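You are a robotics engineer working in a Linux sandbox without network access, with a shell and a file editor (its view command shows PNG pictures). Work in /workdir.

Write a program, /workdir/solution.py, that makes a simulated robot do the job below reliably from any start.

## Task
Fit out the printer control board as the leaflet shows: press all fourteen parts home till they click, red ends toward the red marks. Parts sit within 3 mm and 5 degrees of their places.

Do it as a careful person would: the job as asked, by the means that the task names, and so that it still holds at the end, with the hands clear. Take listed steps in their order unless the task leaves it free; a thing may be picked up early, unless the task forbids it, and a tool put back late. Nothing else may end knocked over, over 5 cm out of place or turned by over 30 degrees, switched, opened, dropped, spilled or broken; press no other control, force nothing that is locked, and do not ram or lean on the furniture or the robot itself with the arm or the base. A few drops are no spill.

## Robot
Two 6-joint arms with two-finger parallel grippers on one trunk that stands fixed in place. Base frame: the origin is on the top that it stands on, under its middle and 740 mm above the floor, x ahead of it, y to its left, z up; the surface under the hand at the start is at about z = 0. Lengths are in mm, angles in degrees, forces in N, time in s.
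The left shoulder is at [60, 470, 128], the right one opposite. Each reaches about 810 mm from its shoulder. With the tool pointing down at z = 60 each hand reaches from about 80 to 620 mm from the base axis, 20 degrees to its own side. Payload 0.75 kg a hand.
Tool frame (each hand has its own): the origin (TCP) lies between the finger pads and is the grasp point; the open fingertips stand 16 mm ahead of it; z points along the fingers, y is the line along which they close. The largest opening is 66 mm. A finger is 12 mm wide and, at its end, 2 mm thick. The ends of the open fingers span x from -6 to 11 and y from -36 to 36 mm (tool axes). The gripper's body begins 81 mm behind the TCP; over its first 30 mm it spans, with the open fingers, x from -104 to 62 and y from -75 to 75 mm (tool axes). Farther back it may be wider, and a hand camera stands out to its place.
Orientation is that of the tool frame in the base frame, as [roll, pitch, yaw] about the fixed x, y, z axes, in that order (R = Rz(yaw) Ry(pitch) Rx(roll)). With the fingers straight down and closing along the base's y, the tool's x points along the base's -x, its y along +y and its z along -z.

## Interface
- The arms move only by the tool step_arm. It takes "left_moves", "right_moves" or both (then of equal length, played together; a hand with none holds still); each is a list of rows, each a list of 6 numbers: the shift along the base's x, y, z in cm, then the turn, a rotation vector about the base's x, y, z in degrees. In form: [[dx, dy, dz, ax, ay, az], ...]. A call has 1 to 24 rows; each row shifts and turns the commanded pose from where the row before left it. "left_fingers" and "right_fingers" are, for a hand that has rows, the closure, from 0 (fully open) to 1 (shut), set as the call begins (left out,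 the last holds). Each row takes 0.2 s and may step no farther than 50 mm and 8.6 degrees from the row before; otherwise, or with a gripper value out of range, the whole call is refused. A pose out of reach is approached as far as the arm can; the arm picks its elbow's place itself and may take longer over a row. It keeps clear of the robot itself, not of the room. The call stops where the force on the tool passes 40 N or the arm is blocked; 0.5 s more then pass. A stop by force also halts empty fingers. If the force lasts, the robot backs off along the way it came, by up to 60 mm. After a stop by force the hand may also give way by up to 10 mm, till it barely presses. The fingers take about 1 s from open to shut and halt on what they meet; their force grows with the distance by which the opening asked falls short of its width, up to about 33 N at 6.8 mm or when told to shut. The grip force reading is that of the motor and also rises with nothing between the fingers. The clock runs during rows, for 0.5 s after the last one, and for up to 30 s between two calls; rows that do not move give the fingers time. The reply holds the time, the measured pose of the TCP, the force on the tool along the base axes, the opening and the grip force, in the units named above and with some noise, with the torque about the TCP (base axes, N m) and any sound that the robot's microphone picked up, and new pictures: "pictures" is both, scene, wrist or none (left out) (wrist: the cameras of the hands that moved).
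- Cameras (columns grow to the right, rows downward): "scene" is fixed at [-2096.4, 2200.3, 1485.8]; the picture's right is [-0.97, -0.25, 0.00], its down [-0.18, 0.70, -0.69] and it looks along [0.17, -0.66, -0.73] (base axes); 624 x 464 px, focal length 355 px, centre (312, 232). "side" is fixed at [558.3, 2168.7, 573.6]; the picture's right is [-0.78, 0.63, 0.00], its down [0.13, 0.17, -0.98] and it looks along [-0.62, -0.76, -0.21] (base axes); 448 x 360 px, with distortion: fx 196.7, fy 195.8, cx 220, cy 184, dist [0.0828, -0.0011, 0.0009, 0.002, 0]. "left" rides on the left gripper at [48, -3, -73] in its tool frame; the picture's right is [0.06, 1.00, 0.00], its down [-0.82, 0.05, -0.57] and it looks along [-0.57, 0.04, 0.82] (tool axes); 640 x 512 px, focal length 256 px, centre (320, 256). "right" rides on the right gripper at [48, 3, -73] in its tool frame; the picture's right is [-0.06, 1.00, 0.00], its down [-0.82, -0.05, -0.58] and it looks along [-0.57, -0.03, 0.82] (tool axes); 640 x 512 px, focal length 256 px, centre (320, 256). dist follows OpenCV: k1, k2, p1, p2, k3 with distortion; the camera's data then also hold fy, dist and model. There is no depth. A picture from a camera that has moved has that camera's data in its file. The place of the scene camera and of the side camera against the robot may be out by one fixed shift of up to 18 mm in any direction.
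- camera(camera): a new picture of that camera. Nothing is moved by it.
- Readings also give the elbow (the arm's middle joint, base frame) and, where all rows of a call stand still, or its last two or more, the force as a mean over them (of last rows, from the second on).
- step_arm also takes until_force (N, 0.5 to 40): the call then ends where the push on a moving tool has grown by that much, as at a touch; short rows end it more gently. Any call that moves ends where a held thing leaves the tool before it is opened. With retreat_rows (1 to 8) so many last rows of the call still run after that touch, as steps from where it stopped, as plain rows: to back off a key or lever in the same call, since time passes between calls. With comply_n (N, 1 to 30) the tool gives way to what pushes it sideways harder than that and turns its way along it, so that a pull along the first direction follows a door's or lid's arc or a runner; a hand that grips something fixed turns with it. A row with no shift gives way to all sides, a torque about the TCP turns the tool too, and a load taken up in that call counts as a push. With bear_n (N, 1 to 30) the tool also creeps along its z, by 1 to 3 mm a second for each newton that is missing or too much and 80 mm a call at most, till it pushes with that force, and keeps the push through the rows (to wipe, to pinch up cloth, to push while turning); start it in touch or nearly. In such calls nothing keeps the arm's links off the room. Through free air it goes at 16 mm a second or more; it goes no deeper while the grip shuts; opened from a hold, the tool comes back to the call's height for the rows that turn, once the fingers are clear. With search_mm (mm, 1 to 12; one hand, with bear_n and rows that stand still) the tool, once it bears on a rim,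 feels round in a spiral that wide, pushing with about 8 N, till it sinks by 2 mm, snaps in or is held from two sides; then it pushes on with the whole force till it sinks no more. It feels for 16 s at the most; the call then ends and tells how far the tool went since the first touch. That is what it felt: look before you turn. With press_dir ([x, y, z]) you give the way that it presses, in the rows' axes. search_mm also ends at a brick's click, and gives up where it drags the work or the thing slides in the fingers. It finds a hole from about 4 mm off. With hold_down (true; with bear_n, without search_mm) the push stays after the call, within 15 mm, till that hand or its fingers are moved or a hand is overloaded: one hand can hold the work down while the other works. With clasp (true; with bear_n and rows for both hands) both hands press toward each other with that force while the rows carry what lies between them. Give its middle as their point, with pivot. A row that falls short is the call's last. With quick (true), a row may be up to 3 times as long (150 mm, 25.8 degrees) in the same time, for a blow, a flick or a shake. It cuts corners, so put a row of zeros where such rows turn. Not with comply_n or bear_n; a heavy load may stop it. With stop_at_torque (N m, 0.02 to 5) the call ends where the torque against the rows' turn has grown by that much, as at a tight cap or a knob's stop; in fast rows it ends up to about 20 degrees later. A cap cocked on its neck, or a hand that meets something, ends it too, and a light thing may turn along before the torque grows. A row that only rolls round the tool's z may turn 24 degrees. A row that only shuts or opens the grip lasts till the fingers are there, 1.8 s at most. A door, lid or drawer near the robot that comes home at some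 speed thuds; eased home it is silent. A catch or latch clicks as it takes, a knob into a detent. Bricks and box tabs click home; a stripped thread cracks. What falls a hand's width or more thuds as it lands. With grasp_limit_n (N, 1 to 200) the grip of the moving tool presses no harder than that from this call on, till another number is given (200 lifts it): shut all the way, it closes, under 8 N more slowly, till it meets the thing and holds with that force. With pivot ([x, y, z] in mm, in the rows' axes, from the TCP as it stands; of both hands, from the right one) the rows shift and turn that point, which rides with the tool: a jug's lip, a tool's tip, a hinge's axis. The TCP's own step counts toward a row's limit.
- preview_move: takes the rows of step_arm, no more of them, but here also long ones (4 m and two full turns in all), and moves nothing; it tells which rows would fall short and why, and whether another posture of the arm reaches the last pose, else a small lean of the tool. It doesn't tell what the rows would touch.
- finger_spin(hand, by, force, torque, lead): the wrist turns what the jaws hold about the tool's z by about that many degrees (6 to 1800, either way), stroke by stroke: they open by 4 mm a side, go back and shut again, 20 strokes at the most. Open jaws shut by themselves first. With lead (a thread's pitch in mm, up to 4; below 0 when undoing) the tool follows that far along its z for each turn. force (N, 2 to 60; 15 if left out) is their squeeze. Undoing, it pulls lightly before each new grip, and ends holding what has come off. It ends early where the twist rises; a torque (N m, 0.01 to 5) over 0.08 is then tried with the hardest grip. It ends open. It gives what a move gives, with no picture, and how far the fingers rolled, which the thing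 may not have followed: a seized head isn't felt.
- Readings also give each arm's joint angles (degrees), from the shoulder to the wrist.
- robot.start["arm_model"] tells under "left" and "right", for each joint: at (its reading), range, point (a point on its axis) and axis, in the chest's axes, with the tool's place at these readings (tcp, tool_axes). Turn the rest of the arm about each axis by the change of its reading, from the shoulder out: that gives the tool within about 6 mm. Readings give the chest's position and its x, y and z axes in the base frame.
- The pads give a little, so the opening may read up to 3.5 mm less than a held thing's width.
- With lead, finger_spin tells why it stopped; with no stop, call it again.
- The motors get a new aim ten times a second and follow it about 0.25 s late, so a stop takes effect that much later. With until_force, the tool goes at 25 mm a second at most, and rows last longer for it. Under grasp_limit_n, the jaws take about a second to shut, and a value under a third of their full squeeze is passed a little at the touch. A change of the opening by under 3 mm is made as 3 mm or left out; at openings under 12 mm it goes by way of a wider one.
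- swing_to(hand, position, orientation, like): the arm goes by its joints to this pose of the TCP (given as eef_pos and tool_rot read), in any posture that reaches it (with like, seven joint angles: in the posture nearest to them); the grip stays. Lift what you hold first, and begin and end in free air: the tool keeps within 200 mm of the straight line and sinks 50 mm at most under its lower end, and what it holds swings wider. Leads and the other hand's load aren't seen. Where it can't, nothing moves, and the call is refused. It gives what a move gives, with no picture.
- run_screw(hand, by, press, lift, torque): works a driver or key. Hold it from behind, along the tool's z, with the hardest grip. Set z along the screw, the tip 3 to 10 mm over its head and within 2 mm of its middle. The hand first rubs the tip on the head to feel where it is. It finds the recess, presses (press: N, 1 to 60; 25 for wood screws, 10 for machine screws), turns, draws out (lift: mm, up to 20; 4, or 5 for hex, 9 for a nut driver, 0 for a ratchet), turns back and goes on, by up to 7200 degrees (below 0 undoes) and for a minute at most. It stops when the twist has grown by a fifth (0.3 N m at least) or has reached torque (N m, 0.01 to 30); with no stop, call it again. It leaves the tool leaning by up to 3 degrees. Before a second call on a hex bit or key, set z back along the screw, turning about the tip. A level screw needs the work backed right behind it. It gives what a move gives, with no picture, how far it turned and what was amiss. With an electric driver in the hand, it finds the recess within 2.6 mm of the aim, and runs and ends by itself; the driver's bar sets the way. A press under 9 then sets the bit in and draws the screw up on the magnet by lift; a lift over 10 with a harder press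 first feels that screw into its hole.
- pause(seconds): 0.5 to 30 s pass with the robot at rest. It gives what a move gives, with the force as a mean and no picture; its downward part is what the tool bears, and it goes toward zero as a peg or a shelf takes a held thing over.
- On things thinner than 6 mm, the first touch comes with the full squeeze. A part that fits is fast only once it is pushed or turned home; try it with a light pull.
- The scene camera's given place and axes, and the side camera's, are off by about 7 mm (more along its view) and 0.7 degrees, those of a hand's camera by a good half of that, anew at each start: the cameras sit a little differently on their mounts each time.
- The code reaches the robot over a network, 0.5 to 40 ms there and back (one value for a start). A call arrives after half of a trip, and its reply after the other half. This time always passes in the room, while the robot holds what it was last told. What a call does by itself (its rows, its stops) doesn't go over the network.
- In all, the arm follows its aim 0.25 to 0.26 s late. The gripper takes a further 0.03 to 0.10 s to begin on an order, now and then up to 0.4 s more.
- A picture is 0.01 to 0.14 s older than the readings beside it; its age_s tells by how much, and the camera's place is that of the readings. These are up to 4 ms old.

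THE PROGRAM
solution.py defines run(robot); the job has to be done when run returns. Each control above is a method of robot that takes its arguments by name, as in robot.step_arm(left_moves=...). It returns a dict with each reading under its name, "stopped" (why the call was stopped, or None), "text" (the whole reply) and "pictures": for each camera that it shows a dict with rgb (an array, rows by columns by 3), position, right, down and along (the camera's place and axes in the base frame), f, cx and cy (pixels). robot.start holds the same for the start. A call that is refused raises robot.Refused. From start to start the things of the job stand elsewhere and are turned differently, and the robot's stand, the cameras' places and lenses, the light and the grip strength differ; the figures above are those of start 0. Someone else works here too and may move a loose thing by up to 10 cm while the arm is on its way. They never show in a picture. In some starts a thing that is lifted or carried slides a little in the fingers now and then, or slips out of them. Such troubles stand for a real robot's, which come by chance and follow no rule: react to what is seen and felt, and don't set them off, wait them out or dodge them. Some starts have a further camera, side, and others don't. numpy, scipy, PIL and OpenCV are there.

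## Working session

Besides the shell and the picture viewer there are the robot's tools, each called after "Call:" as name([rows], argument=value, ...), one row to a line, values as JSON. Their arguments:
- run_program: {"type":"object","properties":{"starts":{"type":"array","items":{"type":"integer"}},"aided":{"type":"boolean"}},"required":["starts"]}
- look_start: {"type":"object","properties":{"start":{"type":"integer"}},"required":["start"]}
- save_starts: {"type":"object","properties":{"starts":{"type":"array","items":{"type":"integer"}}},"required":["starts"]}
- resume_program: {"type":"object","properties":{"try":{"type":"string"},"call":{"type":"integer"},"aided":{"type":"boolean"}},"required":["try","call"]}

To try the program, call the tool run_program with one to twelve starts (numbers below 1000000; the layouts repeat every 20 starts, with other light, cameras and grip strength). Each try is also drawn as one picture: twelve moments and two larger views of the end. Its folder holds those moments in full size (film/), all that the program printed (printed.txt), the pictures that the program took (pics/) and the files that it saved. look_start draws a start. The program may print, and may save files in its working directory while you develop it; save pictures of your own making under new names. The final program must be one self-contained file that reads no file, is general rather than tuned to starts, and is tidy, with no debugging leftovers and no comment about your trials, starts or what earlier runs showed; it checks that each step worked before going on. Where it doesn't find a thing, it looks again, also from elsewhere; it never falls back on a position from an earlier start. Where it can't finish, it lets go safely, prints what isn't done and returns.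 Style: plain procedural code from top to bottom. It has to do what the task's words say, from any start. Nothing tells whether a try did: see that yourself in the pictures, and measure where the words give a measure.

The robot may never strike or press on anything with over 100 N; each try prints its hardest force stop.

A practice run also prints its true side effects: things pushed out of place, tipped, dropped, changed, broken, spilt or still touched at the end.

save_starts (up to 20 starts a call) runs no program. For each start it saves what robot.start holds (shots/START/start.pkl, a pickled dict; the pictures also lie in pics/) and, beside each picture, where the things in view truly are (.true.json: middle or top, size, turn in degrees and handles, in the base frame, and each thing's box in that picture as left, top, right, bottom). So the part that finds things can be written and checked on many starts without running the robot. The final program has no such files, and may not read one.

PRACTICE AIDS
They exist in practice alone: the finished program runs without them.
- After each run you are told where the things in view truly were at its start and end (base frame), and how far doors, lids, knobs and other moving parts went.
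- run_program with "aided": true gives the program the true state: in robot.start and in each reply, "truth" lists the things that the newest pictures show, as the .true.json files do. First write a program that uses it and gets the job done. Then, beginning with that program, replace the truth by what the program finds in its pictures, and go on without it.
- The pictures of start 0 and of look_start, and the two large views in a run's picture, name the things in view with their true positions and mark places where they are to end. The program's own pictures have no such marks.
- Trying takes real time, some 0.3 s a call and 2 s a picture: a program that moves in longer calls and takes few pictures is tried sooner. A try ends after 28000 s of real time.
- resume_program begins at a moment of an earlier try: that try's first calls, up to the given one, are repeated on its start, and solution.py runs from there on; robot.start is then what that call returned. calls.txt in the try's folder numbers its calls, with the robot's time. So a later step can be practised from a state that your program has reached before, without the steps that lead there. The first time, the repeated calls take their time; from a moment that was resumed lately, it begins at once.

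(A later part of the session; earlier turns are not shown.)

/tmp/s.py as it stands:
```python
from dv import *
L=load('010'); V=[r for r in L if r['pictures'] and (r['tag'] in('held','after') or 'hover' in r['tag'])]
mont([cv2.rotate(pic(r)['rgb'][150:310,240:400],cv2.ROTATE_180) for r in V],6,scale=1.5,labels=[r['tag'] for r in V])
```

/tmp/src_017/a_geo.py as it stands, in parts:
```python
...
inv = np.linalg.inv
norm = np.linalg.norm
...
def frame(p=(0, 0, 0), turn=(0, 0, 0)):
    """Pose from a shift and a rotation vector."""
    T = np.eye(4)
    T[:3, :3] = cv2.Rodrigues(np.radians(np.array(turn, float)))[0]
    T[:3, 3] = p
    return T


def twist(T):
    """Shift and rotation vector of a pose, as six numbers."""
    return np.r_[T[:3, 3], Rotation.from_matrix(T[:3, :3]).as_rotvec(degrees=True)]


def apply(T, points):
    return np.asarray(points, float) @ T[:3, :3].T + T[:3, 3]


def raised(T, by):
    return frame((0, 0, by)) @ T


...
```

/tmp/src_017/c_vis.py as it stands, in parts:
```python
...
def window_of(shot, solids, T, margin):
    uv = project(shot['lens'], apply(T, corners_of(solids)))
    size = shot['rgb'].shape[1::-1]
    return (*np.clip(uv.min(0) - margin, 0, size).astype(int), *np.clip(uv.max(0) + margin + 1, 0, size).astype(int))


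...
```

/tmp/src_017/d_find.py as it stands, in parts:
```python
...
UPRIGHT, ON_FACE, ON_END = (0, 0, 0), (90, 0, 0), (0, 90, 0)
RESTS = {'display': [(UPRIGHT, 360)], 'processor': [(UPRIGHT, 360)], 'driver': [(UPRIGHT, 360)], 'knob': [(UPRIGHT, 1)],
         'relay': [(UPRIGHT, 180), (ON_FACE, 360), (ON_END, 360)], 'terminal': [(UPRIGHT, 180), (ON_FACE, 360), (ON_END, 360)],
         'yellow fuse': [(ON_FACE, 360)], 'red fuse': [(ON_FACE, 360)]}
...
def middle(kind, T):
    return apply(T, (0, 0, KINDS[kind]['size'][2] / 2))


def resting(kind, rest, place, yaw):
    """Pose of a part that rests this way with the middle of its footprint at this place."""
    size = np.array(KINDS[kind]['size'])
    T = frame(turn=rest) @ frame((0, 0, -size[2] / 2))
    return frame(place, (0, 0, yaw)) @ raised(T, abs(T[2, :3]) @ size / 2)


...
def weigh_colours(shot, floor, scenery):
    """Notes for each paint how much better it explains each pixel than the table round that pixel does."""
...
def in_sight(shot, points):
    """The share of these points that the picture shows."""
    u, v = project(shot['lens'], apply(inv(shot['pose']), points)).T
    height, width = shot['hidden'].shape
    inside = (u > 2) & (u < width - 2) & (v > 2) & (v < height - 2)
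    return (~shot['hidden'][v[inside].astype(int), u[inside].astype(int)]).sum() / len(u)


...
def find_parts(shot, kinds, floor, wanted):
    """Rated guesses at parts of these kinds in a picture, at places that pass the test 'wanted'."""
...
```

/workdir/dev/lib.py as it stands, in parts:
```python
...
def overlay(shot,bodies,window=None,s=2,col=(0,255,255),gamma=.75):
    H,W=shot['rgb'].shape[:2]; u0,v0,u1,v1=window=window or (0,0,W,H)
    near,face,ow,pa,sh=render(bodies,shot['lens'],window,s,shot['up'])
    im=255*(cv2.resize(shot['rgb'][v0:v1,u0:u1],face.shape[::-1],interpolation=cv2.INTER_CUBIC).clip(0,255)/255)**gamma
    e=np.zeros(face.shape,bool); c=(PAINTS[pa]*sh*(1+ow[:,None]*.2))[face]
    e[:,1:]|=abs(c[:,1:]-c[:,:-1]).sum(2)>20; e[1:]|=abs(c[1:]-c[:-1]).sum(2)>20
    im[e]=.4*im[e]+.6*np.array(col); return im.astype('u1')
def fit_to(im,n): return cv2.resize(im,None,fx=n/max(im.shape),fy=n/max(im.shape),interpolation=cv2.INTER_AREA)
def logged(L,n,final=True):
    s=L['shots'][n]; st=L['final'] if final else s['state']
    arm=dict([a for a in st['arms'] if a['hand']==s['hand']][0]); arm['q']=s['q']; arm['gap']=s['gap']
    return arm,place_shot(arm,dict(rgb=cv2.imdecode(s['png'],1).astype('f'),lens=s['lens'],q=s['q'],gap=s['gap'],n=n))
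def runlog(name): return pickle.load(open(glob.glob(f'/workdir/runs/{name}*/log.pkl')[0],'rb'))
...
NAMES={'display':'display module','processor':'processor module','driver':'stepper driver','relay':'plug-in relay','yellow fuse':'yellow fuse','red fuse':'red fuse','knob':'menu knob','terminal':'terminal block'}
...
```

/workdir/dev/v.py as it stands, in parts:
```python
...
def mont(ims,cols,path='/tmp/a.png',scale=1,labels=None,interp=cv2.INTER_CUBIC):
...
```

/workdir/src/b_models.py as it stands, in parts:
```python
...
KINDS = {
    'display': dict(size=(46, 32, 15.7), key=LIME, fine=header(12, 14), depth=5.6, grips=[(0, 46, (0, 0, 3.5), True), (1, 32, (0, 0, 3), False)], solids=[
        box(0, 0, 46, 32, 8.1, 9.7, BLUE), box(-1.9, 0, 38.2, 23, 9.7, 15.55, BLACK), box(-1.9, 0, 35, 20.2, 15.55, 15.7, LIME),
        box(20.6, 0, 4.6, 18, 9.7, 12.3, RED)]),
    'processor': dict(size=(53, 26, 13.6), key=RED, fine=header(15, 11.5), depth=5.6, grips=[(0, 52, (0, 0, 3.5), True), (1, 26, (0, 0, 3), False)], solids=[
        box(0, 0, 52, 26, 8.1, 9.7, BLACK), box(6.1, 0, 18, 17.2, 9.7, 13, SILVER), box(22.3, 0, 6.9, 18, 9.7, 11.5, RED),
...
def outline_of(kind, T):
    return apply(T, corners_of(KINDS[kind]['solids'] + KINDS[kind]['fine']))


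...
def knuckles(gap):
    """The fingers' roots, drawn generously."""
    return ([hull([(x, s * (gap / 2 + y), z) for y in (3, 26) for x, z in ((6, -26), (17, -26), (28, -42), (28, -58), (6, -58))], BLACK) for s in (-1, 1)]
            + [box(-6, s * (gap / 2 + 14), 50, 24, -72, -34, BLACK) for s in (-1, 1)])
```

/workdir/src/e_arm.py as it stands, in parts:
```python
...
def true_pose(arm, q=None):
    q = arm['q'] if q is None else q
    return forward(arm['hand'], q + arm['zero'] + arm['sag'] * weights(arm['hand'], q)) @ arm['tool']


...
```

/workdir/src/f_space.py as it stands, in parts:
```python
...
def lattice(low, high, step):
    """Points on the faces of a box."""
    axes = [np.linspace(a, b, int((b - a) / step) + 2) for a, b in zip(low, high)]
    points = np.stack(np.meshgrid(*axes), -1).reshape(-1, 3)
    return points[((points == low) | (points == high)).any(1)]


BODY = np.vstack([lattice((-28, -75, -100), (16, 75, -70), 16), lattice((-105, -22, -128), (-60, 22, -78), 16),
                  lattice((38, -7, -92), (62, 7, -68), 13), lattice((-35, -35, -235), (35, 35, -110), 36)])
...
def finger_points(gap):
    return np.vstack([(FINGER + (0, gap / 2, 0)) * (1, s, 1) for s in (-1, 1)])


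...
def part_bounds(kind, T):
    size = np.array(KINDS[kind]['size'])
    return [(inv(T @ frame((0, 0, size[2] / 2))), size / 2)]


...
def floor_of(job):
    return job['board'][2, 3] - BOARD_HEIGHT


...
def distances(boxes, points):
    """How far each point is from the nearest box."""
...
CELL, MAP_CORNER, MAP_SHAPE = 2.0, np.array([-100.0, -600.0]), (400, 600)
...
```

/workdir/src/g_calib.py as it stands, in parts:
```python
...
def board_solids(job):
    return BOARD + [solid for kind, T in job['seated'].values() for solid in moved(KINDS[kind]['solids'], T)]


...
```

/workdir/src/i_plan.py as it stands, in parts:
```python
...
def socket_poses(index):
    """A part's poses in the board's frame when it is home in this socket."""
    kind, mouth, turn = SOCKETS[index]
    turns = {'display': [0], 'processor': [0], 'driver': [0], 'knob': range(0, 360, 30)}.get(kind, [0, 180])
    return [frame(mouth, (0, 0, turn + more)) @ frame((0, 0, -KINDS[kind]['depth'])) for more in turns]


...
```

```bash
cd /workdir && cat dev/z_log.py dev/lib.py dev/s.py dev/inc; ls runs/021_start70 | head -30; cat runs/021_start70/printed.txt | tail -30
```

```text
import pickle, time, sys
np.set_printoptions(suppress=True, precision=1, linewidth=250)
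LOG = dict(shots=[], moves=[], notes=[], plays=[]); COUNT = dict(pics=0, calls=0); SUM = []; OUT = open('trace.txt', 'w')
def say(*a): print(f"[{COUNT['calls']}/{len(LOG['shots']) - 1}]", *a, file=OUT, flush=True)
def wrap(name):
    def deco(fn):
        inner = globals()[name]; globals()[name] = lambda *a, **k: fn(inner, *a, **k)
    return deco
def state_of(job):
    return dict(board=job['board'], leaflet=job['leaflet'], seated=dict(job['seated']), loose=[dict(p) for p in job['loose']], arms=[{k: a[k] for k in ('hand', 'zero', 'sag', 'tool', 'mount')} for a in job['arms']])
def pp(p): return p and f"{p['kind']}{'' if p['pose'][2, 2] > .5 else ' L'} {middle(p['kind'], p['pose'])} t{p['trust']:.1f}"
JOB = []
@wrap('new_job')
def _(inner, robot):
    JOB.append(inner(robot)); step = robot.step_arm
    class R:
        Refused = robot.Refused; start = robot.start
        def step_arm(self, **k):
            COUNT['calls'] += 1; r = step(**k)
            heard = [l for l in r['text'].split('\n') if 'heard' in l]
            LOG['plays'].append(dict(call=COUNT['calls'], args=k, reply={a: b for a, b in r.items() if a not in ('pictures', 'truth')}))
            if r['stopped'] and 'it sank' not in r['stopped'] and 'as much as was asked' not in r['stopped'] or heard and heard != ['heard: snap']: say('   ', heard, (r['stopped'] or '')[:170])
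            if r['stopped'] and 'bear_n' not in k and 'until_force' not in k: SUM.append('!' + r['stopped'].split('): ')[-1][:14])
            return r
    for a in JOB[0]['arms']: a['robot'] = R()
    return JOB[0]
@wrap('take_shot')
def _(inner, arm):
    s = inner(arm); s['n'] = len(LOG['shots'])
    LOG['shots'].append(dict(n=s['n'], call=COUNT['calls'], hand=arm['hand'], q=s['q'], gap=s['gap'], lens=s['lens'], pose=s['pose'], t=arm['reply']['time'], truth=arm['reply'].get('truth'), state=state_of(JOB[0]), png=cv2.imencode('.png', arm['reply']['pictures'][arm['hand']]['rgb'])[1]))
    return s
@wrap('drive')
def _(inner, arm, path, *a, **k):
    q0, t0 = arm['q'], arm['reply']['time']; r = inner(arm, path, *a, **k)
    LOG['moves'].append(dict(hand=arm['hand'], q0=q0, path=np.array(path), q=arm['q'], aim=arm['aim'], t0=t0, t=arm['reply']['time'], F=arm['force'], ok=r, call=COUNT['calls']))
    return r
@wrap('examine')
def _(inner, job, arm, part, *a):
    r = inner(job, arm, part, *a); say('examine', arm['hand'], pp(part), '->', pp(r)); LOG['shots'][-1]['found'] = r and dict(r)
    if not r: SUM.append('gone')
    return r
@wrap('pick')
def _(inner, job, part, o, *a):
    say('pick', o['arm']['hand'], 'w', o['width'], 'gap', o['gap'], 'tilt', round(np.degrees(np.arccos(-(part['pose'] @ o['grip'])[2, 2]))), 'cost', round(o['cost'], 1), middle(part['kind'], o['place']) if 'place' in o else 'home', 'tip', apply(o['grip'], TIP))
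    r = inner(job, part, o, *a)
    if not r: SUM.append('nopick'); say(' NOPICK', [p['reply'][o['arm']['hand'] + '_finger_gap'] for p in LOG['plays'][-4:]])
    elif 'place' in o: SUM.append('stage')
    return r
@wrap('slides_since')
def _(inner, *a):
    r = inner(*a); SLIDE[:] = [r]; return r
SLIDE = []
@wrap('watch_held')
def _(inner, job, arm, held, shot):
    before = dict(held, marks=None); SLIDE[:] = []; inner(job, arm, held, shot); LOG['shots'][-1]['held'] = dict(held, marks=None, before=before['pose'], was=before, first=held is not (HELD or [0])[0])
    d = twist(frame(-TIP) @ held['pose'] @ inv(before['pose']) @ frame(TIP))[[0, 2, 4]]; slid = norm(d[:2]) > 1.8 and SLIDE
    say('  held', f"fit {held['fit']:.2f}", SLIDE and f"match {SLIDE[0][0]['match']:.2f} " + (f"turn {SLIDE[0][1]['turn']} {SLIDE[0][1]['match']:.2f}" if SLIDE[0][1]['turn'] else ''), d, 'SLID' if slid else '', 'TURNED' if held['turned'] else '', 'tip', apply(inv(held['pose']), TIP), 'gap', arm['gap'])
    if slid: SUM.append(f'slid{norm(d[:2]):.0f}')
    if SLIDE and (held['turned'] or not held['fit']): SUM.append('turned' if held['turned'] else 'unfit')
    HELD[:] = [held]
HELD = []; PLACE = []
@wrap('board_from_here')
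def _(inner, job, *a):
    r = inner(job, *a); LOG['shots'][-1]['board'] = r; PLACE[:] = [r]; return r
@wrap('press_home')
def _(inner, job, arm, held, home, *a):
    PRESS[:] = [home]; r = inner(job, arm, held, home, *a); PRESS[:] = []
    if not r: SUM.append('back'); say('  BACK')
    return r
PRESS = []
@wrap('bear_down')
def _(inner, arm, **k):
    off = lambda: twist(inv(PLACE[0] @ PRESS[0]) @ true_pose(arm) @ HELD[0]['pose']) if PRESS else apply(true_pose(arm), TIP)
    before, clicks = off(), arm['clicks']; r = inner(arm, **k)
    say('  press', arm['clicks'] > clicks, k.get('search_mm', 0), before, off(), arm['gap'], arm['force'])
    if arm['clicks'] == clicks: SUM.append('noclick')
    return r
@wrap('press_again')
def _(inner, *a): SUM.append('again'); return inner(*a)
@wrap('set_down')
def _(inner, job, *a):
    n = len(job['loose']); inner(job, *a)
    if len(job['loose']) == n: SUM.append('LOSS'); say('  LOSS')
@wrap('make_room')
def _(inner, *a): SUM.append('ROOM'); say('ROOM'); return inner(*a)
@wrap('fill_socket')
def _(inner, job, index, *a):
    say('====', index, SOCKETS[index][0]); SUM.append(f'|{index}'); r = inner(job, index, *a)
    if index not in job['seated']: SUM.append('FAIL')
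    return r
@wrap('run')
def _(inner, robot):
    t0 = time.process_time()
    try: inner(robot)
    finally:
        LOG['final'] = state_of(JOB[0]); LOG['job'] = {k: v for k, v in JOB[0].items() if k not in ('arms', 'active')}; pickle.dump(LOG, open('log.pkl', 'wb'))
        print(' '.join(x for i, x in enumerate(SUM) if x[0] != '|' or i + 1 < len(SUM) and SUM[i + 1][0] != '|')); print('cpu', round(time.process_time() - t0), 'pics', len(LOG['shots']), 'seated', len(JOB[0]['seated']))
import sys,glob,json,pickle,time
for f in sorted(glob.glob('/workdir/src/[a-y]_*.py')): exec(compile(open(f).read(),f,'exec'))
from v import mont,plot,load,pic,ortho
np.set_printoptions(suppress=True,precision=2,linewidth=250)
def camT(p):
    T=np.eye(4); T[:3,:3]=Rotation.from_matrix(np.array([p['right'],p['down'],p['along']]).T).as_matrix(); T[:3,3]=p['position']; return T
def overlay(shot,bodies,window=None,s=2,col=(0,255,255),gamma=.75):
    H,W=shot['rgb'].shape[:2]; u0,v0,u1,v1=window=window or (0,0,W,H)
    near,face,ow,pa,sh=render(bodies,shot['lens'],window,s,shot['up'])
    im=255*(cv2.resize(shot['rgb'][v0:v1,u0:u1],face.shape[::-1],interpolation=cv2.INTER_CUBIC).clip(0,255)/255)**gamma
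    e=np.zeros(face.shape,bool); c=(PAINTS[pa]*sh*(1+ow[:,None]*.2))[face]
    e[:,1:]|=abs(c[:,1:]-c[:,:-1]).sum(2)>20; e[1:]|=abs(c[1:]-c[:-1]).sum(2)>20
    im[e]=.4*im[e]+.6*np.array(col); return im.astype('u1')
def fit_to(im,n): return cv2.resize(im,None,fx=n/max(im.shape),fy=n/max(im.shape),interpolation=cv2.INTER_AREA)
def logged(L,n,final=True):
    s=L['shots'][n]; st=L['final'] if final else s['state']
    arm=dict([a for a in st['arms'] if a['hand']==s['hand']][0]); arm['q']=s['q']; arm['gap']=s['gap']
    return arm,place_shot(arm,dict(rgb=cv2.imdecode(s['png'],1).astype('f'),lens=s['lens'],q=s['q'],gap=s['gap'],n=n))
def runlog(name): return pickle.load(open(glob.glob(f'/workdir/runs/{name}*/log.pkl')[0],'rb'))
def offline_job(L):
    """A job rebuilt from a log, with a stub robot."""
    st=L['final']; arms=[dict(a,shots=[],views=[],q=np.array([0,20,70,0,90,0.])) for a in st['arms']]
    for a in arms: a['both']=arms
    return dict(arms=arms,active=None,board=st['board'],sights=[],seated={},loose=[],leaflet=155.,looked=np.zeros(len(SPOTS)),plain=np.zeros(MAP_SHAPE,bool),free=np.zeros(MAP_SHAPE,'f'),chance=np.random.default_rng(0))
def show_held(L,n,size=260):
    arm,s=logged(L,n,False); h=L['shots'][n]['held']; b=(KINDS[h['kind']]['solids'],inv(arm['mount'])@h['pose'])
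    return fit_to(overlay(s,[b],window_of(s,*b,22),4),size)
def show_part(L,n,part,size=260,margin=25):
    arm,s=logged(L,n,False); b=(KINDS[part['kind']]['solids'],inv(s['pose'])@part['pose'])
    return fit_to(overlay(s,[b],window_of(s,*b,margin),4),size)
NAMES={'display':'display module','processor':'processor module','driver':'stepper driver','relay':'plug-in relay','yellow fuse':'yellow fuse','red fuse':'red fuse','knob':'menu knob','terminal':'terminal block'}
def true_near(L,n,kind,p):
    t=L['shots'][n].get('truth') or []
    t=t['things'] if isinstance(t,dict) else t
    c=[x for x in t if x['name']==NAMES[kind]]
    return min(c,key=lambda x:norm(np.array(x['centre'])-p)) if c else None
def tell(L,n):
    s=L['shots'][n]; arm,sh=logged(L,n,False); h=s['held']; T=true_pose(arm)@h['pose']; p=middle(h['kind'],T); t=true_near(L,n,h['kind'],p)
    return f"{n} {h['kind']} mine {p.round(1)} tilt {np.degrees(np.arccos(T[2,2])):.0f}"+(f" true-mine {(np.array(t['centre'])-p).round(1)} tilt {t['tilt']} yaw {t['yaw']}" if t else '')
def show(L,ns,cols=6,size=290,margin=30):
    ims=[]
    for n in ns:
        arm,s=logged(L,n,False); r=L['shots'][n]
        if 'held' in r: b=(KINDS[r['held']['kind']]['solids'],inv(arm['mount'])@r['held']['pose']); print(tell(L,n))
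        elif 'socket' in r: k,home,h=r['socket']; b=(KINDS[k]['solids'],inv(s['pose'])@raised(r['board']@home,h or 0)); print(n,'socket',k,h,true_near(L,n,k,middle(k,r['board']@home)))
        elif r.get('found'): b=(KINDS[r['found']['kind']]['solids'],inv(s['pose'])@r['found']['pose'])
        else: ims.append(fit_to((255*(s['rgb']/255)**.75).astype('u1'),size)); continue
        ims.append(fit_to(overlay(s,[b],window_of(s,*b,margin),4),size))
    mont(ims,cols,labels=ns)
from lib import *
L=runlog(sys.argv[1]); print('board',twist(L['final']['board'])); show(L,[int(x) for x in sys.argv[2:]])
#!/bin/bash
# inc run_startN index : the trace of one socket
awk -v k="$2" '/====/{on=($3==k)} on' /workdir/runs/$1/trace.txt | sed -e 's/; the commanded pose is now the measured one//; s/(the readings are from after the stop)//; s/  */ /g' | cut -c1-170
calls.txt
film
film.png
log.pkl
pics
printed.txt
solution.py
trace.txt
Not fitted: driver
|0 noclick |2 gone |3 noclick |4 noclick |5 FAIL |8 unfit back |9 stage |5 FAIL
cpu 185 pics 139 seated 13
```

```bash
cd /workdir && cat > dev/t70.py <<'E'
from lib import *
L=runlog(sys.argv[1]); name=sys.argv[2]
last={}
for s in L['shots']:
    t=s.get('truth') or []
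    t=t['things'] if isinstance(t,dict) else t
    c=[(tuple(np.round(x['centre']).astype(int).tolist()),x.get('tilt'),x.get('yaw')) for x in t if x['name']==name]
    for x in c:
        if x not in last: last[x]=[]
        last[x].append(s['n'])
for k,v in last.items(): print(k,v[:3],v[-3:], 't',L['shots'][v[0]]['t'],L['shots'][v[-1]]['t'])
E
./py dev/t70.py 021_start70 'stepper driver'; head -40 runs/021_start70/trace.txt | cut -c1-200
```

```text
((296, 223, 14), 0, -79.0) [0, 1, 2] [38, 39, 40] t 9.8 372.2
((462, 174, 14), 0, -78.0) [0, 1, 2] [43, 44, 45] t 9.8 425.6
((417, 293, 14), 0, 90.0) [0, 1, 2] [25, 26, 27] t 9.8 245.6
((435, 22, 14), 0, 10.0) [0, 1, 2] [48, 49, 50] t 9.8 487.3
((450, 376, 9), 102, -66.0) [36, 37, 43] [136, 137, 138] t 347.8 1350.5
((296, 222, 14), 1, -79.0) [41] [41] t 375.3 375.3
((379, 123, 49), 1, -90.0) [42] [42] t 379.9 379.9
((379, 123, 34), 0, -89.0) [43, 44, 47] [136, 137, 138] t 415.2 1350.5
((462, 174, 14), 1, -78.0) [46] [46] t 430.5 430.5
((379, 84, 47), 1, -90.0) [47] [47] t 434.3 434.3
((379, 84, 34), 0, -90.0) [48, 49, 52] [135, 137, 138] t 470.6 1350.5
((434, 22, 14), 1, 10.0) [51] [51] t 490.2 490.2
((380, 45, 49), 0, -90.0) [52] [52] t 496.5 496.5
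((377, 46, 46), 1, -90.0) [53] [53] t 524.1 524.1
((379, 46, 34), 0, -91.0) [54, 55, 56] [134, 135, 138] t 546.6 1350.5
[43/25] ==== 0 display
[47/27] examine left display [377.5 194.8   8. ] t11.2 -> display [377.6 195.    9.1] t11.3
[47/27] pick left w 46 gap 61 tilt 0 cost 0.1 home tip [-0.  -0.   3.5]
[50/29]   held fit 0.81 [] [0.1 0.5 0. ]   tip [0.  0.1 3.8] gap 45.0
[52/30]   held fit 0.81 match 0.71  [ 0. -0.  0.]   tip [0.  0.1 3.8] gap 45.0
[56/30]   press False 2 [ 0.5  0.2  4.7  0.1 -0.  -0. ] [ 0.4  0.2  2.4  0.5 -0.4  0.1] 45.0 [ 2.6 -3.8  1.4]
[58/30]   press True 0 [ 0.4  0.2  2.4  0.5 -0.4  0.1] [ 0.4  0.2 -0.7  1.1 -1.7  0.1] 45.0 [-3.1  5.8 -6. ]
[60/30] ==== 1 processor
[62/32] examine left processor [102.4  65.2   6.5] t8.2 -> processor [101.7  65.2   7. ] t9.6
[62/32] pick left w 52 gap 66 tilt 16 cost 0.9 home tip [-0.  -0.   3.5]
[66/34]   held fit 0.59 [] [-0.2  0.3 -0. ]   tip [-0.2 -0.3  2.5] gap 51.5
[68/35]   held fit 0.59 match 0.76  [-0.3 -0.1  0. ]   tip [-0.2 -0.1  2.3] gap 51.5
[75/35]   press True 2 [-0.  -0.7  5.4 -0.2 -0.3 -0. ] [ 0.3 -0.6 -0.3 -0.1 -0.5 -0.7] 51.5 [-0.6  0.7 -0.2]
[77/35] ==== 2 driver
[79/37] examine left driver [416.2 293.7  11.2] t11.2 -> None
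[82/39] examine left driver [295.5 222.6  11.1] t11.2 -> driver [294.8 222.1  12.8] t11.6
[82/39] pick left w 10.1 gap 25.1 tilt 0 cost 0.1 home tip [-1. -0. 14.]
[86/41]   held fit 0.71 [] [ 0.2 -0.1 -0. ]   tip [-2.  -0.2 13. ] gap 8.8
[87/42]   held fit 0.77 match 0.75  [-0.1 -0.  -0. ]   tip [-1.9 -0.1 13. ] gap 8.8
[96/42]   press True 2 [ 0.4  0.3  2.5  0.1 -0.2 -0.2] [-0.1  0.5  0.3  2.5  1.4  0.5] 8.8 [-4.7  5.1 -3.3]
[98/42] ==== 3 driver
[101/44] examine left driver [461.2 172.8  11.3] t11.1 -> driver [460.8 172.9  12. ] t12.4
[101/44] pick left w 10.1 gap 25.1 tilt 8 cost 0.2 home tip [-1.  -0.  14.7]
[106/46]   held fit 0.50 [] [-0.1 -0.2 -0. ]   tip [-1.1 -0.1 15.5] gap 8.8
[107/47]   held fit 0.64 match 0.64  [-0.1  1.3 -0. ]   tip [-0.8 -0.1 16.8] gap 8.8
[116/47]   press False 2 [ 0.1  0.1  1.5 -0.  -0.   0. ] [ 0.5  0.3  2.   0.1 -0.   0.3] 8.8 [-7.5  7.8 -2.4]
[118/47]   press True 0 [ 0.5  0.3  2.   0.1 -0.   0.3] [-0.4  0.6 -0.5  1.   0.7  0.1] 8.8 [-1.7  2.2 -0.2]
[120/47] ==== 4 driver
[123/49] examine left driver [434.6  19.8  11.2] t10.7 -> driver [433.   19.9  11.9] t12.7
[123/49] pick left w 10.1 gap 25.1 tilt 8 cost 0.6 home tip [-1.  -0.  14.7]
[127/51]   held fit 0.65 [] [ 0.4 -0.4  0. ]   tip [-0.2  0.  13.3] gap 8.8
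[129/52]   held fit 0.71 match 0.73  [-0.2 -0.1  0. ]   tip [-0.4  0.  13.2] gap 8.8
[136/52]   press False 2 [-0.4 -0.4  1.2  0.1  0.1  0.1] [ 0.3 -0.5  3.2  0.4 -0.2 -0. ] 8.8 [-9.8 10.2 -2.7]
[137/53]   held fit 0.71 match 0.91  [-0.  0.  0.]   tip [-0.4  0.  13.2] gap 8.8
[140/53]   press True 2 [ 0.1 -0.3  3.4  0.1  0.1  0.1] [-0.8  0.6 -0.3  2.7  1.7 -0.3] 8.8 [-0.3  0.3 -0.9]
[142/53] ==== 5 driver
[166/66] ==== 6 relay
[171/68] examine left relay [430.  -25.6  15.8] t11.8 -> relay [430.  -25.5  16.3] t12.6
[171/68] pick left w 16 gap 31 tilt 16 cost 1.0 home tip [-0. -0. 16.]
[178/70]   held fit 0.68 [] [-0.1 -0.2 -0. ]   tip [-0.9 -0.2 17.8] gap 14.8
```

```bash
cd /workdir && ./py dev/t70.py 021_start75 'plug-in relay'; dev/inc 021_start75 7;  dev/inc 021_start75 8; dev/inc 021_start75 9; dev/inc 021_start75 10; tail -3 runs/021_start75/printed.txt
```

```text
((442, 252, 17), 0, -57.0) [0, 1, 2] [74, 75, 76] t 10.2 785.3
((248, -62, 17), 0, -60.0) [0, 1, 2] [79, 80, 81] t 10.2 840.6
((443, 251, 17), 0, -57.0) [77] [77] t 790.6 790.6
((335, -10, 54), 1, -90.0) [78] [78] t 795.8 795.8
((335, -10, 37), 0, -90.0) [79, 80, 81] [121, 123, 124] t 828.6 1322.3
((247, -61, 17), 0, -60.0) [82] [82] t 844.9 844.9
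((302, -11, 52), 1, -90.0) [83] [83] t 849.2 849.2
((303, -10, 37), 0, -90.0) [84, 85, 86] [101, 102, 103] t 886.5 1096.5
((303, -11, 37), 2, -89.0) [104] [104] t 1123.2 1123.2
((303, -14, 40), 16, -89.0) [105, 106, 107] [122, 123, 124] t 1152.0 1322.3
[233/78] ==== 7 relay
[238/80] examine right relay [249.8 -61.8 15.2] t10.7 -> relay [249.3 -63.8 17.2] t11.3
[238/80] pick right w 22 gap 37 tilt 1 cost 0.1 home tip [ 0. -0. 16.]
[242/82] held fit 0.58 [] [ 0.3 -0.4 -0. ] tip [-0.1 -0.6 15. ] gap 20.8
[243/83] held fit 0.60 match 0.80 [ 0.2 -0.2 0. ] tip [-0.1 -0.8 14.8] gap 20.8
[248/83] press True 2 [ 0.2 0. 8.5 0.2 -0.1 -0.1] [-0.1 1. 1.1 0.9 0.2 -0. ] 20.8 [ 1.8 -1.1 0.7]
[250/83] ==== 8 yellow fuse
[255/85] examine left yellow fuse L [183.9 38.3 2.4] t10.2 -> yellow fuse L [181.9 37.5 1.7] t13.6
[255/85] pick right w 19 gap 34 tilt 2 cost 6.5 [ 225. -120. 3.4] tip [ 0.1 -2.8 13.6]
[265/87] held fit 0.56 [] [-0.3 -0.4 0. ] tip [ 0.2 -0.4 13.3] gap 17.9
[266/88] held fit 0.56 match 0.76 turn 2 0.77 [0.3 0.1 0. ] tip [ 0.2 -0.2 13.5] gap 17.9
[276/90] examine left yellow fuse L [ 225. -120. 3.4] t20.0 -> yellow fuse L [ 225.9 -122.7 2.8] t12.5
[276/90] pick left w 19 gap 34 tilt 50 cost 3.2 home tip [ 0. 1.1 13.5]
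[281/92] held fit 0.68 [] [-0.3 -0. -0. ] tip [-0. 1.6 12. ] gap 17.8
[283/93] held fit 0.68 match 0.67 turn 2 0.68 [ 0. 0. -0.] tip [-0. 1.6 12. ] gap 17.8
[288/93] press True 2 [-0.5 -0.2 6.5 -0.4 0.1 -0. ] [-0.2 -0.3 -0.2 -2.1 1.2 1. ] 17.8 [-0.9 -2.4 2.5]
[290/93] ==== 9 red fuse
[294/95] examine right red fuse L [211. -30.8 5.3] t11.3 -> red fuse L [210.8 -30.6 5.7] t13.4
[294/95] pick left w 19 gap 34 tilt 0 cost 8.7 [225. 90. 3.4] tip [ 0. -2.8 13.5]
[306/97] held fit 0.84 [] [-0.2 0. -0. ] tip [ 0. -4. 13.3] gap 17.9
[307/98] held fit 0.84 match 0.83 [-0. 0. 0.] tip [ 0. -4. 13.3] gap 17.9
[315/100] examine right red fuse L [225. 90. 3.4] t20.0 -> red fuse L [225.3 90.4 5.3] t11.8
[315/100] pick right w 19 gap 34 tilt 47 cost 7.5 home tip [ 0. 0.9 13.5]
[324/102] held fit 0.65 [] [-1.1 -0.4 0. ] tip [-0. 1.2 12.8] gap 17.9
[326/103] held fit 0.86 match 0.75 [ 0.1 0.1 -0. ] tip [ 0. 1.4 12.8] gap 17.9
[330/103] press False 2 [ 0.4 0. 6.7 -0.4 -0. -0.2] [ 0.3 -0.2 2.3 0.1 0.9 -0.6] 17.9 [-0.3 1.1 0.8]
[332/103] press False 0 [ 0.3 -0.2 2.3 0.1 0.9 -0.6] [ 0.4 -1. 2.3 -1.8 -0.4 -1. ] 17.8 [ 0.2 -3.5 1.1]
[333/104] held fit 0.86 match 0.89 [ 0. 0. -0.] tip [ 0. 1.4 12.8] gap 17.8
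[340/104] press False 0 [ 0.2 0.1 1.9 0.3 -0.1 -0.3] [ 0.4 -2.1 1.5 -1.1 -2.1 -0.4] 17.8 [1.3 1.5 0.9]
[347/104] press True 0 [-0.1 -1.6 1.3 0.2 -0.4 -0.6] [ 0.5 -2.5 -1.7 -1.7 -1. -0.7] 17.8 [ 0.9 -3.2 -0.7]
[349/104] ==== 10 knob
[352/106] examine right knob [98.2 47.8 8.1] t10.0 -> knob [99.6 46.4 10.1] t10.9
[352/106] pick right w 18 gap 33 tilt 0 cost 0.0 home tip [0. 0. 5.]
[358/108] held fit 0.66 [] [ 0.2 -0.2 -0. ] tip [-0.7 -0.9 3.9] gap 16.5
[359/109] held fit 0.68 match 0.62 turn -2 0.62 [-0.2 0.2 -0.1] tip [-0.7 -1.1 4. ] gap 16.5
[362/109] press True 2 [ 0.2 -0. 7.1 0.2 -0.1 -0. ] [ 0.5 0.2 -0.4 1.6 -0.9 0.2] 16.5 [-4.2 -5.6 -5.5]
All fourteen parts clicked home.
|1 stage |2 noclick |3 noclick |4 noclick |5 unfit back unfit back |8 stage |9 stage noclick noclick again noclick again |11 noclick
cpu 163 pics 125 seated 14
```

```bash
cd /workdir && cat > dev/t_clear.py <<'E'
from lib import *
for name in sys.argv[1:]:
    L=runlog(name)
    for s in L['shots']:
        if 'board' in s and 'held' in s and 'fuse' in s['held']['kind']:
            h=s['held']; arm,sh=logged(L,s['n'],False)
            job=dict(s['state'],free=np.full(MAP_SHAPE,99.),loose=[])
            idx=8 if h['kind'][0]=='y' else 9
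            now=true_pose(arm)@h['pose']
            home=min(socket_poses(idx),key=lambda H:norm(twist(inv(s['board']@H)@now)[3:]))
            T=s['board']@home@inv(h['pose'])
            def clear(boxes,pts): return distances((np.array([b[0] for b in boxes]),np.array([b[1] for b in boxes])),apply(T,pts)).min()
            seated=[b for k,P in job['seated'].values() for b in part_bounds(k,s['board']@P)]
            kn=np.vstack([ (p[:,None]*w+p[None]*(1-w)).reshape(-1,3) for p,_,_ in knuckles(19)[:2] for w in (.25,.5,1)])
            nxt=[p for p in L['plays'] if p['call']>s['call'] and 'bear_n' in p['args']][:1]
            print(name,s['n'],h['kind'][:3],s['hand'],'dir',(inv(s['board'])@T)[:3,2].round(2),'fingers %.1f open %.1f knuckle %.1f body %.1f'%(clear(seated,finger_points(19)),clear(seated,finger_points(24)),clear(seated,kn),clear(seated,BODY)),'snap' in nxt[0]['reply']['text'] if nxt else None)
E
./py dev/t_clear.py $(cd runs; ls -d 021_start* 018_start*)
```

```text
018_start44 76 yel left dir [ 0.64 -0.   -0.77] fingers 7.1 open 5.3 knuckle 21.6 body 30.0 False
018_start44 82 yel left dir [ 0.64 -0.   -0.77] fingers 7.3 open 5.1 knuckle 22.3 body 30.0 True
018_start44 92 red left dir [-0.64  0.   -0.77] fingers 0.1 open 2.1 knuckle 24.1 body 30.0 True
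018_start45 76 yel left dir [ 0.64 -0.   -0.77] fingers 7.4 open 5.1 knuckle 22.4 body 30.0 True
018_start45 86 red left dir [ 0.64 -0.   -0.76] fingers 0.5 open -0.4 knuckle 17.2 body 30.0 True
018_start46 81 yel left dir [ 0.68  0.   -0.74] fingers 7.3 open 5.1 knuckle 22.3 body 30.0 False
018_start46 91 red left dir [-0.64 -0.   -0.77] fingers -0.5 open 1.6 knuckle 23.5 body 30.0 True
018_start47 83 yel left dir [ 0.67 -0.   -0.74] fingers 7.6 open 5.1 knuckle 22.6 body 30.0 False
018_start47 89 yel left dir [ 0.63  0.   -0.77] fingers 7.1 open 4.9 knuckle 22.3 body 30.0 False
018_start47 95 yel left dir [ 0.67 -0.   -0.74] fingers 5.7 open 3.8 knuckle 19.0 body 30.0 True
018_start47 100 red left dir [-0.58 -0.   -0.81] fingers 0.9 open 2.0 knuckle 24.8 body 30.0 True
018_start48 84 yel right dir [ 0.68  0.   -0.73] fingers 7.6 open 5.3 knuckle 22.3 body 30.0 True
018_start48 94 red left dir [-0.6  0.  -0.8] fingers 1.7 open 2.5 knuckle 25.6 body 30.0 True
018_start49 82 yel left dir [ 0.68 -0.   -0.74] fingers 7.8 open 5.3 knuckle 23.2 body 30.0 True
018_start49 92 red left dir [-0.64  0.   -0.77] fingers 0.6 open 2.0 knuckle 24.7 body 30.0 True
018_start50 79 yel left dir [ 0.63  0.   -0.78] fingers 7.6 open 5.2 knuckle 22.4 body 30.0 True
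018_start50 89 red left dir [-0.64  0.   -0.77] fingers -0.7 open 1.8 knuckle 23.0 body 30.0 True
018_start51 76 yel left dir [ 0.68  0.   -0.73] fingers 7.7 open 5.2 knuckle 23.0 body 30.0 True
018_start51 86 red left dir [-0.65  0.   -0.76] fingers -0.8 open 1.7 knuckle 22.6 body 30.0 True
018_start52 91 yel left dir [ 0.64  0.   -0.77] fingers 7.4 open 5.1 knuckle 22.4 body 30.0 True
018_start52 101 red left dir [-0.64  0.   -0.77] fingers -0.2 open 1.9 knuckle 23.8 body 30.0 True
018_start53 95 yel left dir [ 0.68  0.   -0.73] fingers 7.4 open 5.2 knuckle 22.2 body 30.0 True
018_start53 105 red right dir [-0.63  0.   -0.77] fingers -0.2 open 2.0 knuckle 22.7 body 30.0 True
018_start54 79 yel left dir [ 0.68 -0.   -0.73] fingers 7.6 open 5.2 knuckle 22.1 body 30.0 True
018_start54 89 red left dir [ 0.64  0.   -0.77] fingers 0.8 open -0.7 knuckle 17.3 body 30.0 True
018_start55 87 yel right dir [ 0.64  0.   -0.77] fingers 7.7 open 5.2 knuckle 23.2 body 30.0 True
018_start55 92 red right dir [ 0.64 -0.   -0.77] fingers 0.6 open -0.1 knuckle 17.1 body 30.0 True
021_start65 87 yel right dir [ 0.64 -0.   -0.77] fingers 7.2 open 5.3 knuckle 21.9 body 30.0 True
021_start65 97 red right dir [ 0.64 -0.   -0.77] fingers 1.9 open -0.4 knuckle 18.5 body 30.0 True
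021_start66 117 yel left dir [ 0.68  0.   -0.74] fingers 7.5 open 5.3 knuckle 22.0 body 30.0 True
021_start66 127 red left dir [-0.64  0.   -0.77] fingers -0.4 open 1.9 knuckle 23.6 body 30.0 True
021_start68 71 yel right dir [ 0.63  0.   -0.77] fingers 7.2 open 5.2 knuckle 22.1 body 30.0 False
021_start68 77 yel right dir [ 0.63 -0.   -0.77] fingers 7.4 open 5.2 knuckle 22.4 body 30.0 True
021_start68 85 red right dir [ 0.67 -0.   -0.74] fingers -1.2 open -1.2 knuckle 15.9 body 30.0 False
021_start68 91 red right dir [ 0.67 -0.   -0.74] fingers -1.5 open -1.9 knuckle 15.1 body 30.0 False
021_start68 97 red right dir [ 0.65  0.   -0.76] fingers -1.3 open -1.3 knuckle 15.5 body 30.0 False
021_start68 103 red right dir [ 0.65  0.   -0.76] fingers -0.2 open -0.5 knuckle 16.6 body 30.0 False
021_start68 114 red left dir [-0.6 -0.  -0.8] fingers 1.0 open 2.0 knuckle 25.0 body 30.0 True
021_start69 78 yel left dir [ 0.68 -0.   -0.73] fingers 7.6 open 5.2 knuckle 22.9 body 30.0 True
021_start69 94 red left dir [-0.64 -0.   -0.77] fingers -0.7 open 1.8 knuckle 22.2 body 30.0 True
021_start70 87 yel left dir [ 0.62  0.   -0.78] fingers 7.6 open 5.2 knuckle 22.7 body 30.0 True
021_start70 97 red left dir [-0.64 -0.   -0.76] fingers -0.6 open 1.7 knuckle 23.4 body 30.0 True
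021_start71 75 yel left dir [ 0.64  0.   -0.77] fingers 7.4 open 5.0 knuckle 22.5 body 30.0 True
021_start71 85 red left dir [-0.59  0.   -0.8 ] fingers 0.0 open 1.9 knuckle 24.1 body 30.0 True
021_start72 77 yel left dir [ 0.64  0.   -0.77] fingers 7.9 open 5.4 knuckle 22.9 body 30.0 True
021_start72 95 red left dir [-0.6  0.  -0.8] fingers 1.0 open 2.2 knuckle 25.0 body 30.0 True
021_start73 76 yel left dir [ 0.67 -0.   -0.75] fingers 7.3 open 5.2 knuckle 21.9 body 30.0 True
021_start73 89 red right dir [-0.6  0.  -0.8] fingers 0.8 open 2.1 knuckle 24.8 body 30.0 True
021_start74 76 yel left dir [ 0.67 -0.   -0.74] fingers 7.0 open 5.2 knuckle 21.7 body 30.0 True
021_start74 86 red left dir [ 0.64  0.   -0.77] fingers 1.7 open -0.7 knuckle 18.1 body 30.0 False
021_start74 92 red left dir [ 0.64 -0.   -0.77] fingers 0.8 open -0.6 knuckle 17.2 body 30.0 True
021_start75 93 yel left dir [ 0.64  0.   -0.77] fingers 6.9 open 5.1 knuckle 21.5 body 30.0 True
021_start75 103 red right dir [ 0.68 -0.   -0.73] fingers -1.4 open -1.6 knuckle 15.5 body 30.0 False
021_start76 78 yel left dir [ 0.64  0.   -0.77] fingers 7.5 open 5.0 knuckle 22.6 body 30.0 True
021_start76 88 red right dir [ 0.64  0.   -0.77] fingers 1.3 open -0.1 knuckle 17.8 body 30.0 True
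021_start77 80 yel left dir [ 0.68 -0.   -0.74] fingers 7.7 open 5.3 knuckle 22.5 body 30.0 True
021_start77 90 red left dir [-0.59  0.   -0.8 ] fingers 0.0 open 1.8 knuckle 24.1 body 30.0 True
```

```bash
cd /workdir; cat > dev/t_moved.py <<'E'
from lib import *
import os
for name in sys.argv[1:]:
    try: L=runlog(name)
    except Exception: continue
    seen={}; held=set(); lastsee={}
    for s in L['shots']:
        t=s.get('truth') or []
        t=t['things'] if isinstance(t,dict) else t
        if 'held' in s: held.add(NAMES[s['held']['kind']])
        for x in t:
            if x['name'] not in NAMES.values() or 'centre' not in x: continue
            c=np.array(x['centre']); old=seen.setdefault(x['name'],[])
            m=[o for o in old if norm(o['c']-c)<6]
            if m: m[0]['last']=s['n']; continue
            old.append(dict(c=c,first=s['n'],last=s['n'],tilt=x.get('tilt'),yaw=x.get('yaw'),held=x['name'] in held))
    total={'stepper driver':4,'plug-in relay':2,'terminal block':3}
    for k,v in seen.items():
        v=[o for o in v if o['c'][2]<19 and not o['held']]
        if len(v)>total.get(k,1):
            new=max(v,key=lambda o:o['first']); old=min([o for o in v if o is not new],key=lambda o:o['last'])
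            print(name,k,old['c'],old['tilt'],old['yaw'],old['last'],'->',new['c'],new['tilt'],new['yaw'],new['first'],'d %.0f'%norm(new['c']-old['c']))
E
./py dev/t_moved.py $(cd runs; ls -d 01[4-9]_start* 02*_start*); ls -d runs/01[4-9]_start* runs/02*_start* | wc -l
```

```text
014_start4 yellow fuse [ 412. -112.    8.] 90 -139.0 87 -> [428. -99.   7.] 97 -140.0 88 d 21
015_start21 stepper driver [451.  -3.  14.] 0 -177.0 38 -> [502.  11.  12.] 0 150.0 39 d 53
015_start23 menu knob [481. 136.  10.] 0 130.0 97 -> [491. 197.   9.] 8 157.0 98 d 62
016_start25 display module [ 352. -308.    8.] 0 86.0 27 -> [ 351. -402.    8.] 0 89.0 28 d 94
017_start35 stepper driver [218. 133.  14.] 0 33.0 29 -> [147. 199.  12.] 0 3.0 38 d 97
018_start44 terminal block [166.  -9.  12.] 0 -13.0 32 -> [121. -92.   7.] 90 27.0 33 d 95
018_start47 menu knob [ 147. -132.    8.] 0 -81.0 97 -> [ 200. -190.    8.] 0 -18.0 101 d 79
018_start54 stepper driver [ 431. -134.   14.] 0 9.0 36 -> [ 503. -145.   12.] 0 25.0 37 d 73
018_start55 stepper driver [322. 165.  14.] 0 67.0 41 -> [233. 192.  14.] 0 73.0 42 d 93
020_start62 terminal block [442. 162.  14.] 0 -125.0 53 -> [468. 107.   9.] 90 -110.0 61 d 61
021_start68 red fuse [  91. -202.    3.] 90 -17.0 79 -> [  52. -159.    3.] 90 -19.0 81 d 58
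021_start70 stepper driver [417. 293.  14.] 0 90.0 27 -> [450. 376.   9.] 102 -66.0 36 d 89
021_start73 red fuse [ 231. -251.    5.] 90 -35.0 76 -> [ 210. -189.    5.] 90 -39.0 77 d 65
60
```

```bash
cd /workdir && cp -r src /tmp/src_021 && cat > /tmp/p.py <<'E'
import re
def sub(f,a,b,n=1):
    p='/workdir/src/'+f; s=open(p).read(); assert s.count(a)>=1,(f,a); assert n!=1 or s.count(a)==1,(f,a,s.count(a)); open(p,'w').write(s.replace(a,b))
E
cat > /tmp/e1.py <<'E'
exec(open('/tmp/p.py').read())
sub('d_find.py',"""RESTS = {'display': [(UPRIGHT, 360)], 'processor': [(UPRIGHT, 360)], 'driver': [(UPRIGHT, 360)], 'knob': [(UPRIGHT, 1)],
""","""RESTS = {'display': [(UPRIGHT, 360)], 'processor': [(UPRIGHT, 360)], 'knob': [(UPRIGHT, 1)],
         'driver': [(UPRIGHT, 360), ((101.6, 0, 0), 360), ((-101.6, 0, 0), 360), ((0, -99.5, 0), 360), ((0, 117, 0), 360)],
""")
sub('d_find.py','''    """Pose of a part that rests this way with the middle of its footprint at this place."""
    size = np.array(KINDS[kind]['size'])
    T = frame(turn=rest) @ frame((0, 0, -size[2] / 2))
    return frame(place, (0, 0, yaw)) @ raised(T, abs(T[2, :3]) @ size / 2)
''','''    """Pose of a part that rests this way with its middle over this place."""
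    T = frame(turn=rest) @ frame((0, 0, -KINDS[kind]['size'][2] / 2))
    return frame(place, (0, 0, yaw)) @ raised(T, -outline_of(kind, T)[:, 2].min())
''')
E
python3 /tmp/e1.py; cat > dev/t_tip.py <<'E'
from lib import *
L=runlog('021_start70'); p=np.array([450,376,9.]); ims=[];labels=[]
for s in L['shots']:
    if 'held' in s or s['gap']<60 or s['n']<30: continue
    arm,sh=logged(L,s['n'])
    if in_sight(sh,p+lattice((-8,-8,-4),(8,8,4),8))<.9 or norm(sh['pose'][:3,3]-p)>380: continue
    job=dict(s['state']); C=inv(sh['pose'])
    sh=weigh_colours(sh,floor_of(job)+1,[(board_solids(job),C@job['board'])])
    t=time.time(); f=find_parts(sh,['driver','relay'],floor_of(job)+1,lambda at:norm(at[:2]-p[:2])<40); f.sort(key=lambda x:-x['weight'])
    print(s['n'],'d %.0f'%norm(sh['pose'][:3,3]-p),'%.1fs'%(time.time()-t))
    for x in f[:5]: print('    ',x['kind'],middle(x['kind'],x['pose']).round(),x['pose'][2,:3].round(2),'yaw %.0f r %.1f w %.2f'%(np.degrees(np.arctan2(x['pose'][1,0],x['pose'][0,0])),x['rating'],x['weight']))
    if f:
        b=(KINDS[f[0]['kind']]['solids'],C@f[0]['pose']); w=window_of(sh,*b,14); ims+= [fit_to(overlay(sh,[],w,8),300),fit_to(overlay(sh,[b],w,8),300)]; labels+=[s['n']]*2
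mont(ims,4,labels=labels)
E
./py dev/t_tip.py
```

```text
37 d 186 0.3s
     driver [451. 375.   7.] [ 0.01 -0.98 -0.21] yaw 24 r 8.0 w 8.68
     driver [448. 374.   7.] [-0.    0.98 -0.2 ] yaw -155 r 6.5 w 8.37
     driver [447. 372.   9.] [ 0.99  0.   -0.16] yaw 115 r 4.5 w 8.05
     driver [448. 371.   9.] [-0.89 -0.   -0.45] yaw -64 r 3.6 w 7.84
43 d 230 0.2s
     driver [449. 375.   7.] [ 0.   -0.98 -0.19] yaw 23 r 8.8 w 8.79
     driver [449. 374.   7.] [ 0.    0.98 -0.2 ] yaw -150 r 6.0 w 8.19
44 d 299 0.2s
     driver [450. 375.   7.] [ 0.   -0.98 -0.2 ] yaw 26 r 8.5 w 8.32
     driver [449. 375.   7.] [ 0.    0.98 -0.2 ] yaw -150 r 7.7 w 8.14
     driver [450. 367.   9.] [-0.89  0.   -0.45] yaw -57 r 5.0 w 7.44
     driver [448. 367.   9.] [ 0.99  0.   -0.17] yaw 117 r 4.3 w 7.29
54 d 247 0.3s
     driver [450. 375.   7.] [ 0.   -0.98 -0.2 ] yaw 25 r 7.6 w 8.25
     driver [447. 374.   7.] [-0.    0.98 -0.2 ] yaw -152 r 6.3 w 8.03
     driver [452. 380.   7.] [-0.    0.98 -0.2 ] yaw -65 r 5.7 w 7.78
     relay [449. 370.  15.] [ 0. -0.  1.] yaw 115 r 4.2 w 7.70
     relay [449. 377.  11.] [-1. -0. -0.] yaw -173 r 3.8 w 7.56
55 d 277 0.3s
     driver [450. 376.   7.] [ 0.   -0.98 -0.2 ] yaw 24 r 7.7 w 8.64
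     driver [447. 374.   7.] [-0.    0.98 -0.2 ] yaw -155 r 6.7 w 8.49
     driver [447. 372.   9.] [ 0.99  0.   -0.16] yaw 116 r 3.9 w 8.02
     driver [449. 371.   9.] [-0.89 -0.   -0.45] yaw -73 r 2.5 w 7.90
     driver [446. 373.  11.] [0. 0. 1.] yaw -53 r 3.2 w 7.71
60 d 261 0.5s
     driver [450. 376.   7.] [ 0.   -0.98 -0.2 ] yaw 24 r 7.6 w 8.17
     driver [448. 374.   9.] [-0.89 -0.   -0.45] yaw -73 r 5.6 w 7.94
     driver [449. 374.   7.] [ 0.    0.98 -0.2 ] yaw -146 r 5.4 w 7.84
     driver [449. 376.  10.] [ 0.99  0.   -0.17] yaw 115 r 5.4 w 7.81
     driver [452. 379.   7.] [ 0.    0.98 -0.2 ] yaw -69 r 4.9 w 7.74
121 d 275 0.3s
     driver [450. 375.   7.] [ 0.   -0.98 -0.2 ] yaw 24 r 7.5 w 8.39
     driver [447. 374.   7.] [ 0.    0.98 -0.2 ] yaw -155 r 6.1 w 8.15
     driver [449. 373.  11.] [ 0. -0.  1.] yaw 15 r 4.0 w 7.67
     driver [449. 372.  11.] [0. 0. 1.] yaw -54 r 4.1 w 7.63
     driver [446. 376.  11.] [-0. -0.  1.] yaw 116 r 4.1 w 7.62
122 d 341 0.4s
     driver [450. 377.   7.] [ 0.   -0.98 -0.2 ] yaw 24 r 8.7 w 8.77
     driver [448. 375.   7.] [-0.    0.98 -0.2 ] yaw -152 r 7.9 w 8.66
     driver [448. 377.  10.] [ 0.99  0.   -0.17] yaw 125 r 6.6 w 8.40
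     driver [446. 375.   9.] [-0.89  0.   -0.45] yaw -78 r 6.6 w 8.28
     driver [452. 379.   7.] [ 0.    0.98 -0.2 ] yaw -78 r 4.7 w 8.08
128 d 293 0.6s
     driver [450. 376.   7.] [ 0.   -0.98 -0.2 ] yaw 25 r 9.1 w 8.77
     driver [447. 375.   7.] [-0.    0.98 -0.2 ] yaw -155 r 6.8 w 8.34
     driver [447. 373.   9.] [-0.89 -0.   -0.45] yaw -75 r 5.4 w 8.30
     driver [449. 376.  10.] [ 0.99 -0.   -0.16] yaw 127 r 6.1 w 8.30
     driver [451. 382.   7.] [ 0.    0.98 -0.2 ] yaw -51 r 4.4 w 7.99
129 d 261 0.4s
     driver [451. 374.   7.] [ 0.   -0.98 -0.2 ] yaw 27 r 6.9 w 8.22
     driver [448. 374.   9.] [-0.89 -0.   -0.45] yaw -73 r 5.9 w 8.00
     driver [450. 375.  10.] [ 0.99  0.   -0.16] yaw 118 r 5.7 w 7.95
     driver [449. 374.   7.] [-0.    0.98 -0.2 ] yaw -146 r 5.4 w 7.91
     driver [453. 379.   7.] [ 0.    0.98 -0.2 ] yaw -68 r 5.0 w 7.79
137 d 313 0.2s
     driver [449. 375.   7.] [ 0.   -0.98 -0.2 ] yaw 23 r 8.4 w 8.78
     driver [449. 374.   7.] [ 0.    0.98 -0.2 ] yaw -144 r 4.9 w 8.04
     driver [450. 372.  11.] [ 0. -0.  1.] yaw 21 r 4.4 w 7.87
     driver [450. 374.   9.] [-0.89 -0.   -0.45] yaw -49 r 3.5 w 7.58
     driver [448. 372.  11.] [-0. -0.  1.] yaw -63 r 2.9 w 7.46
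138 d 263 0.3s
     driver [450. 376.   7.] [ 0.   -0.98 -0.2 ] yaw 24 r 7.7 w 8.18
     driver [449. 374.   9.] [-0.89 -0.   -0.45] yaw -73 r 6.0 w 8.00
     driver [450. 376.  10.] [ 0.99  0.   -0.16] yaw 119 r 5.8 w 7.95
     driver [450. 374.   7.] [ 0.    0.98 -0.2 ] yaw -145 r 5.2 w 7.87
     driver [451. 379.   7.] [ 0.    0.98 -0.2 ] yaw -61 r 5.2 w 7.70
```

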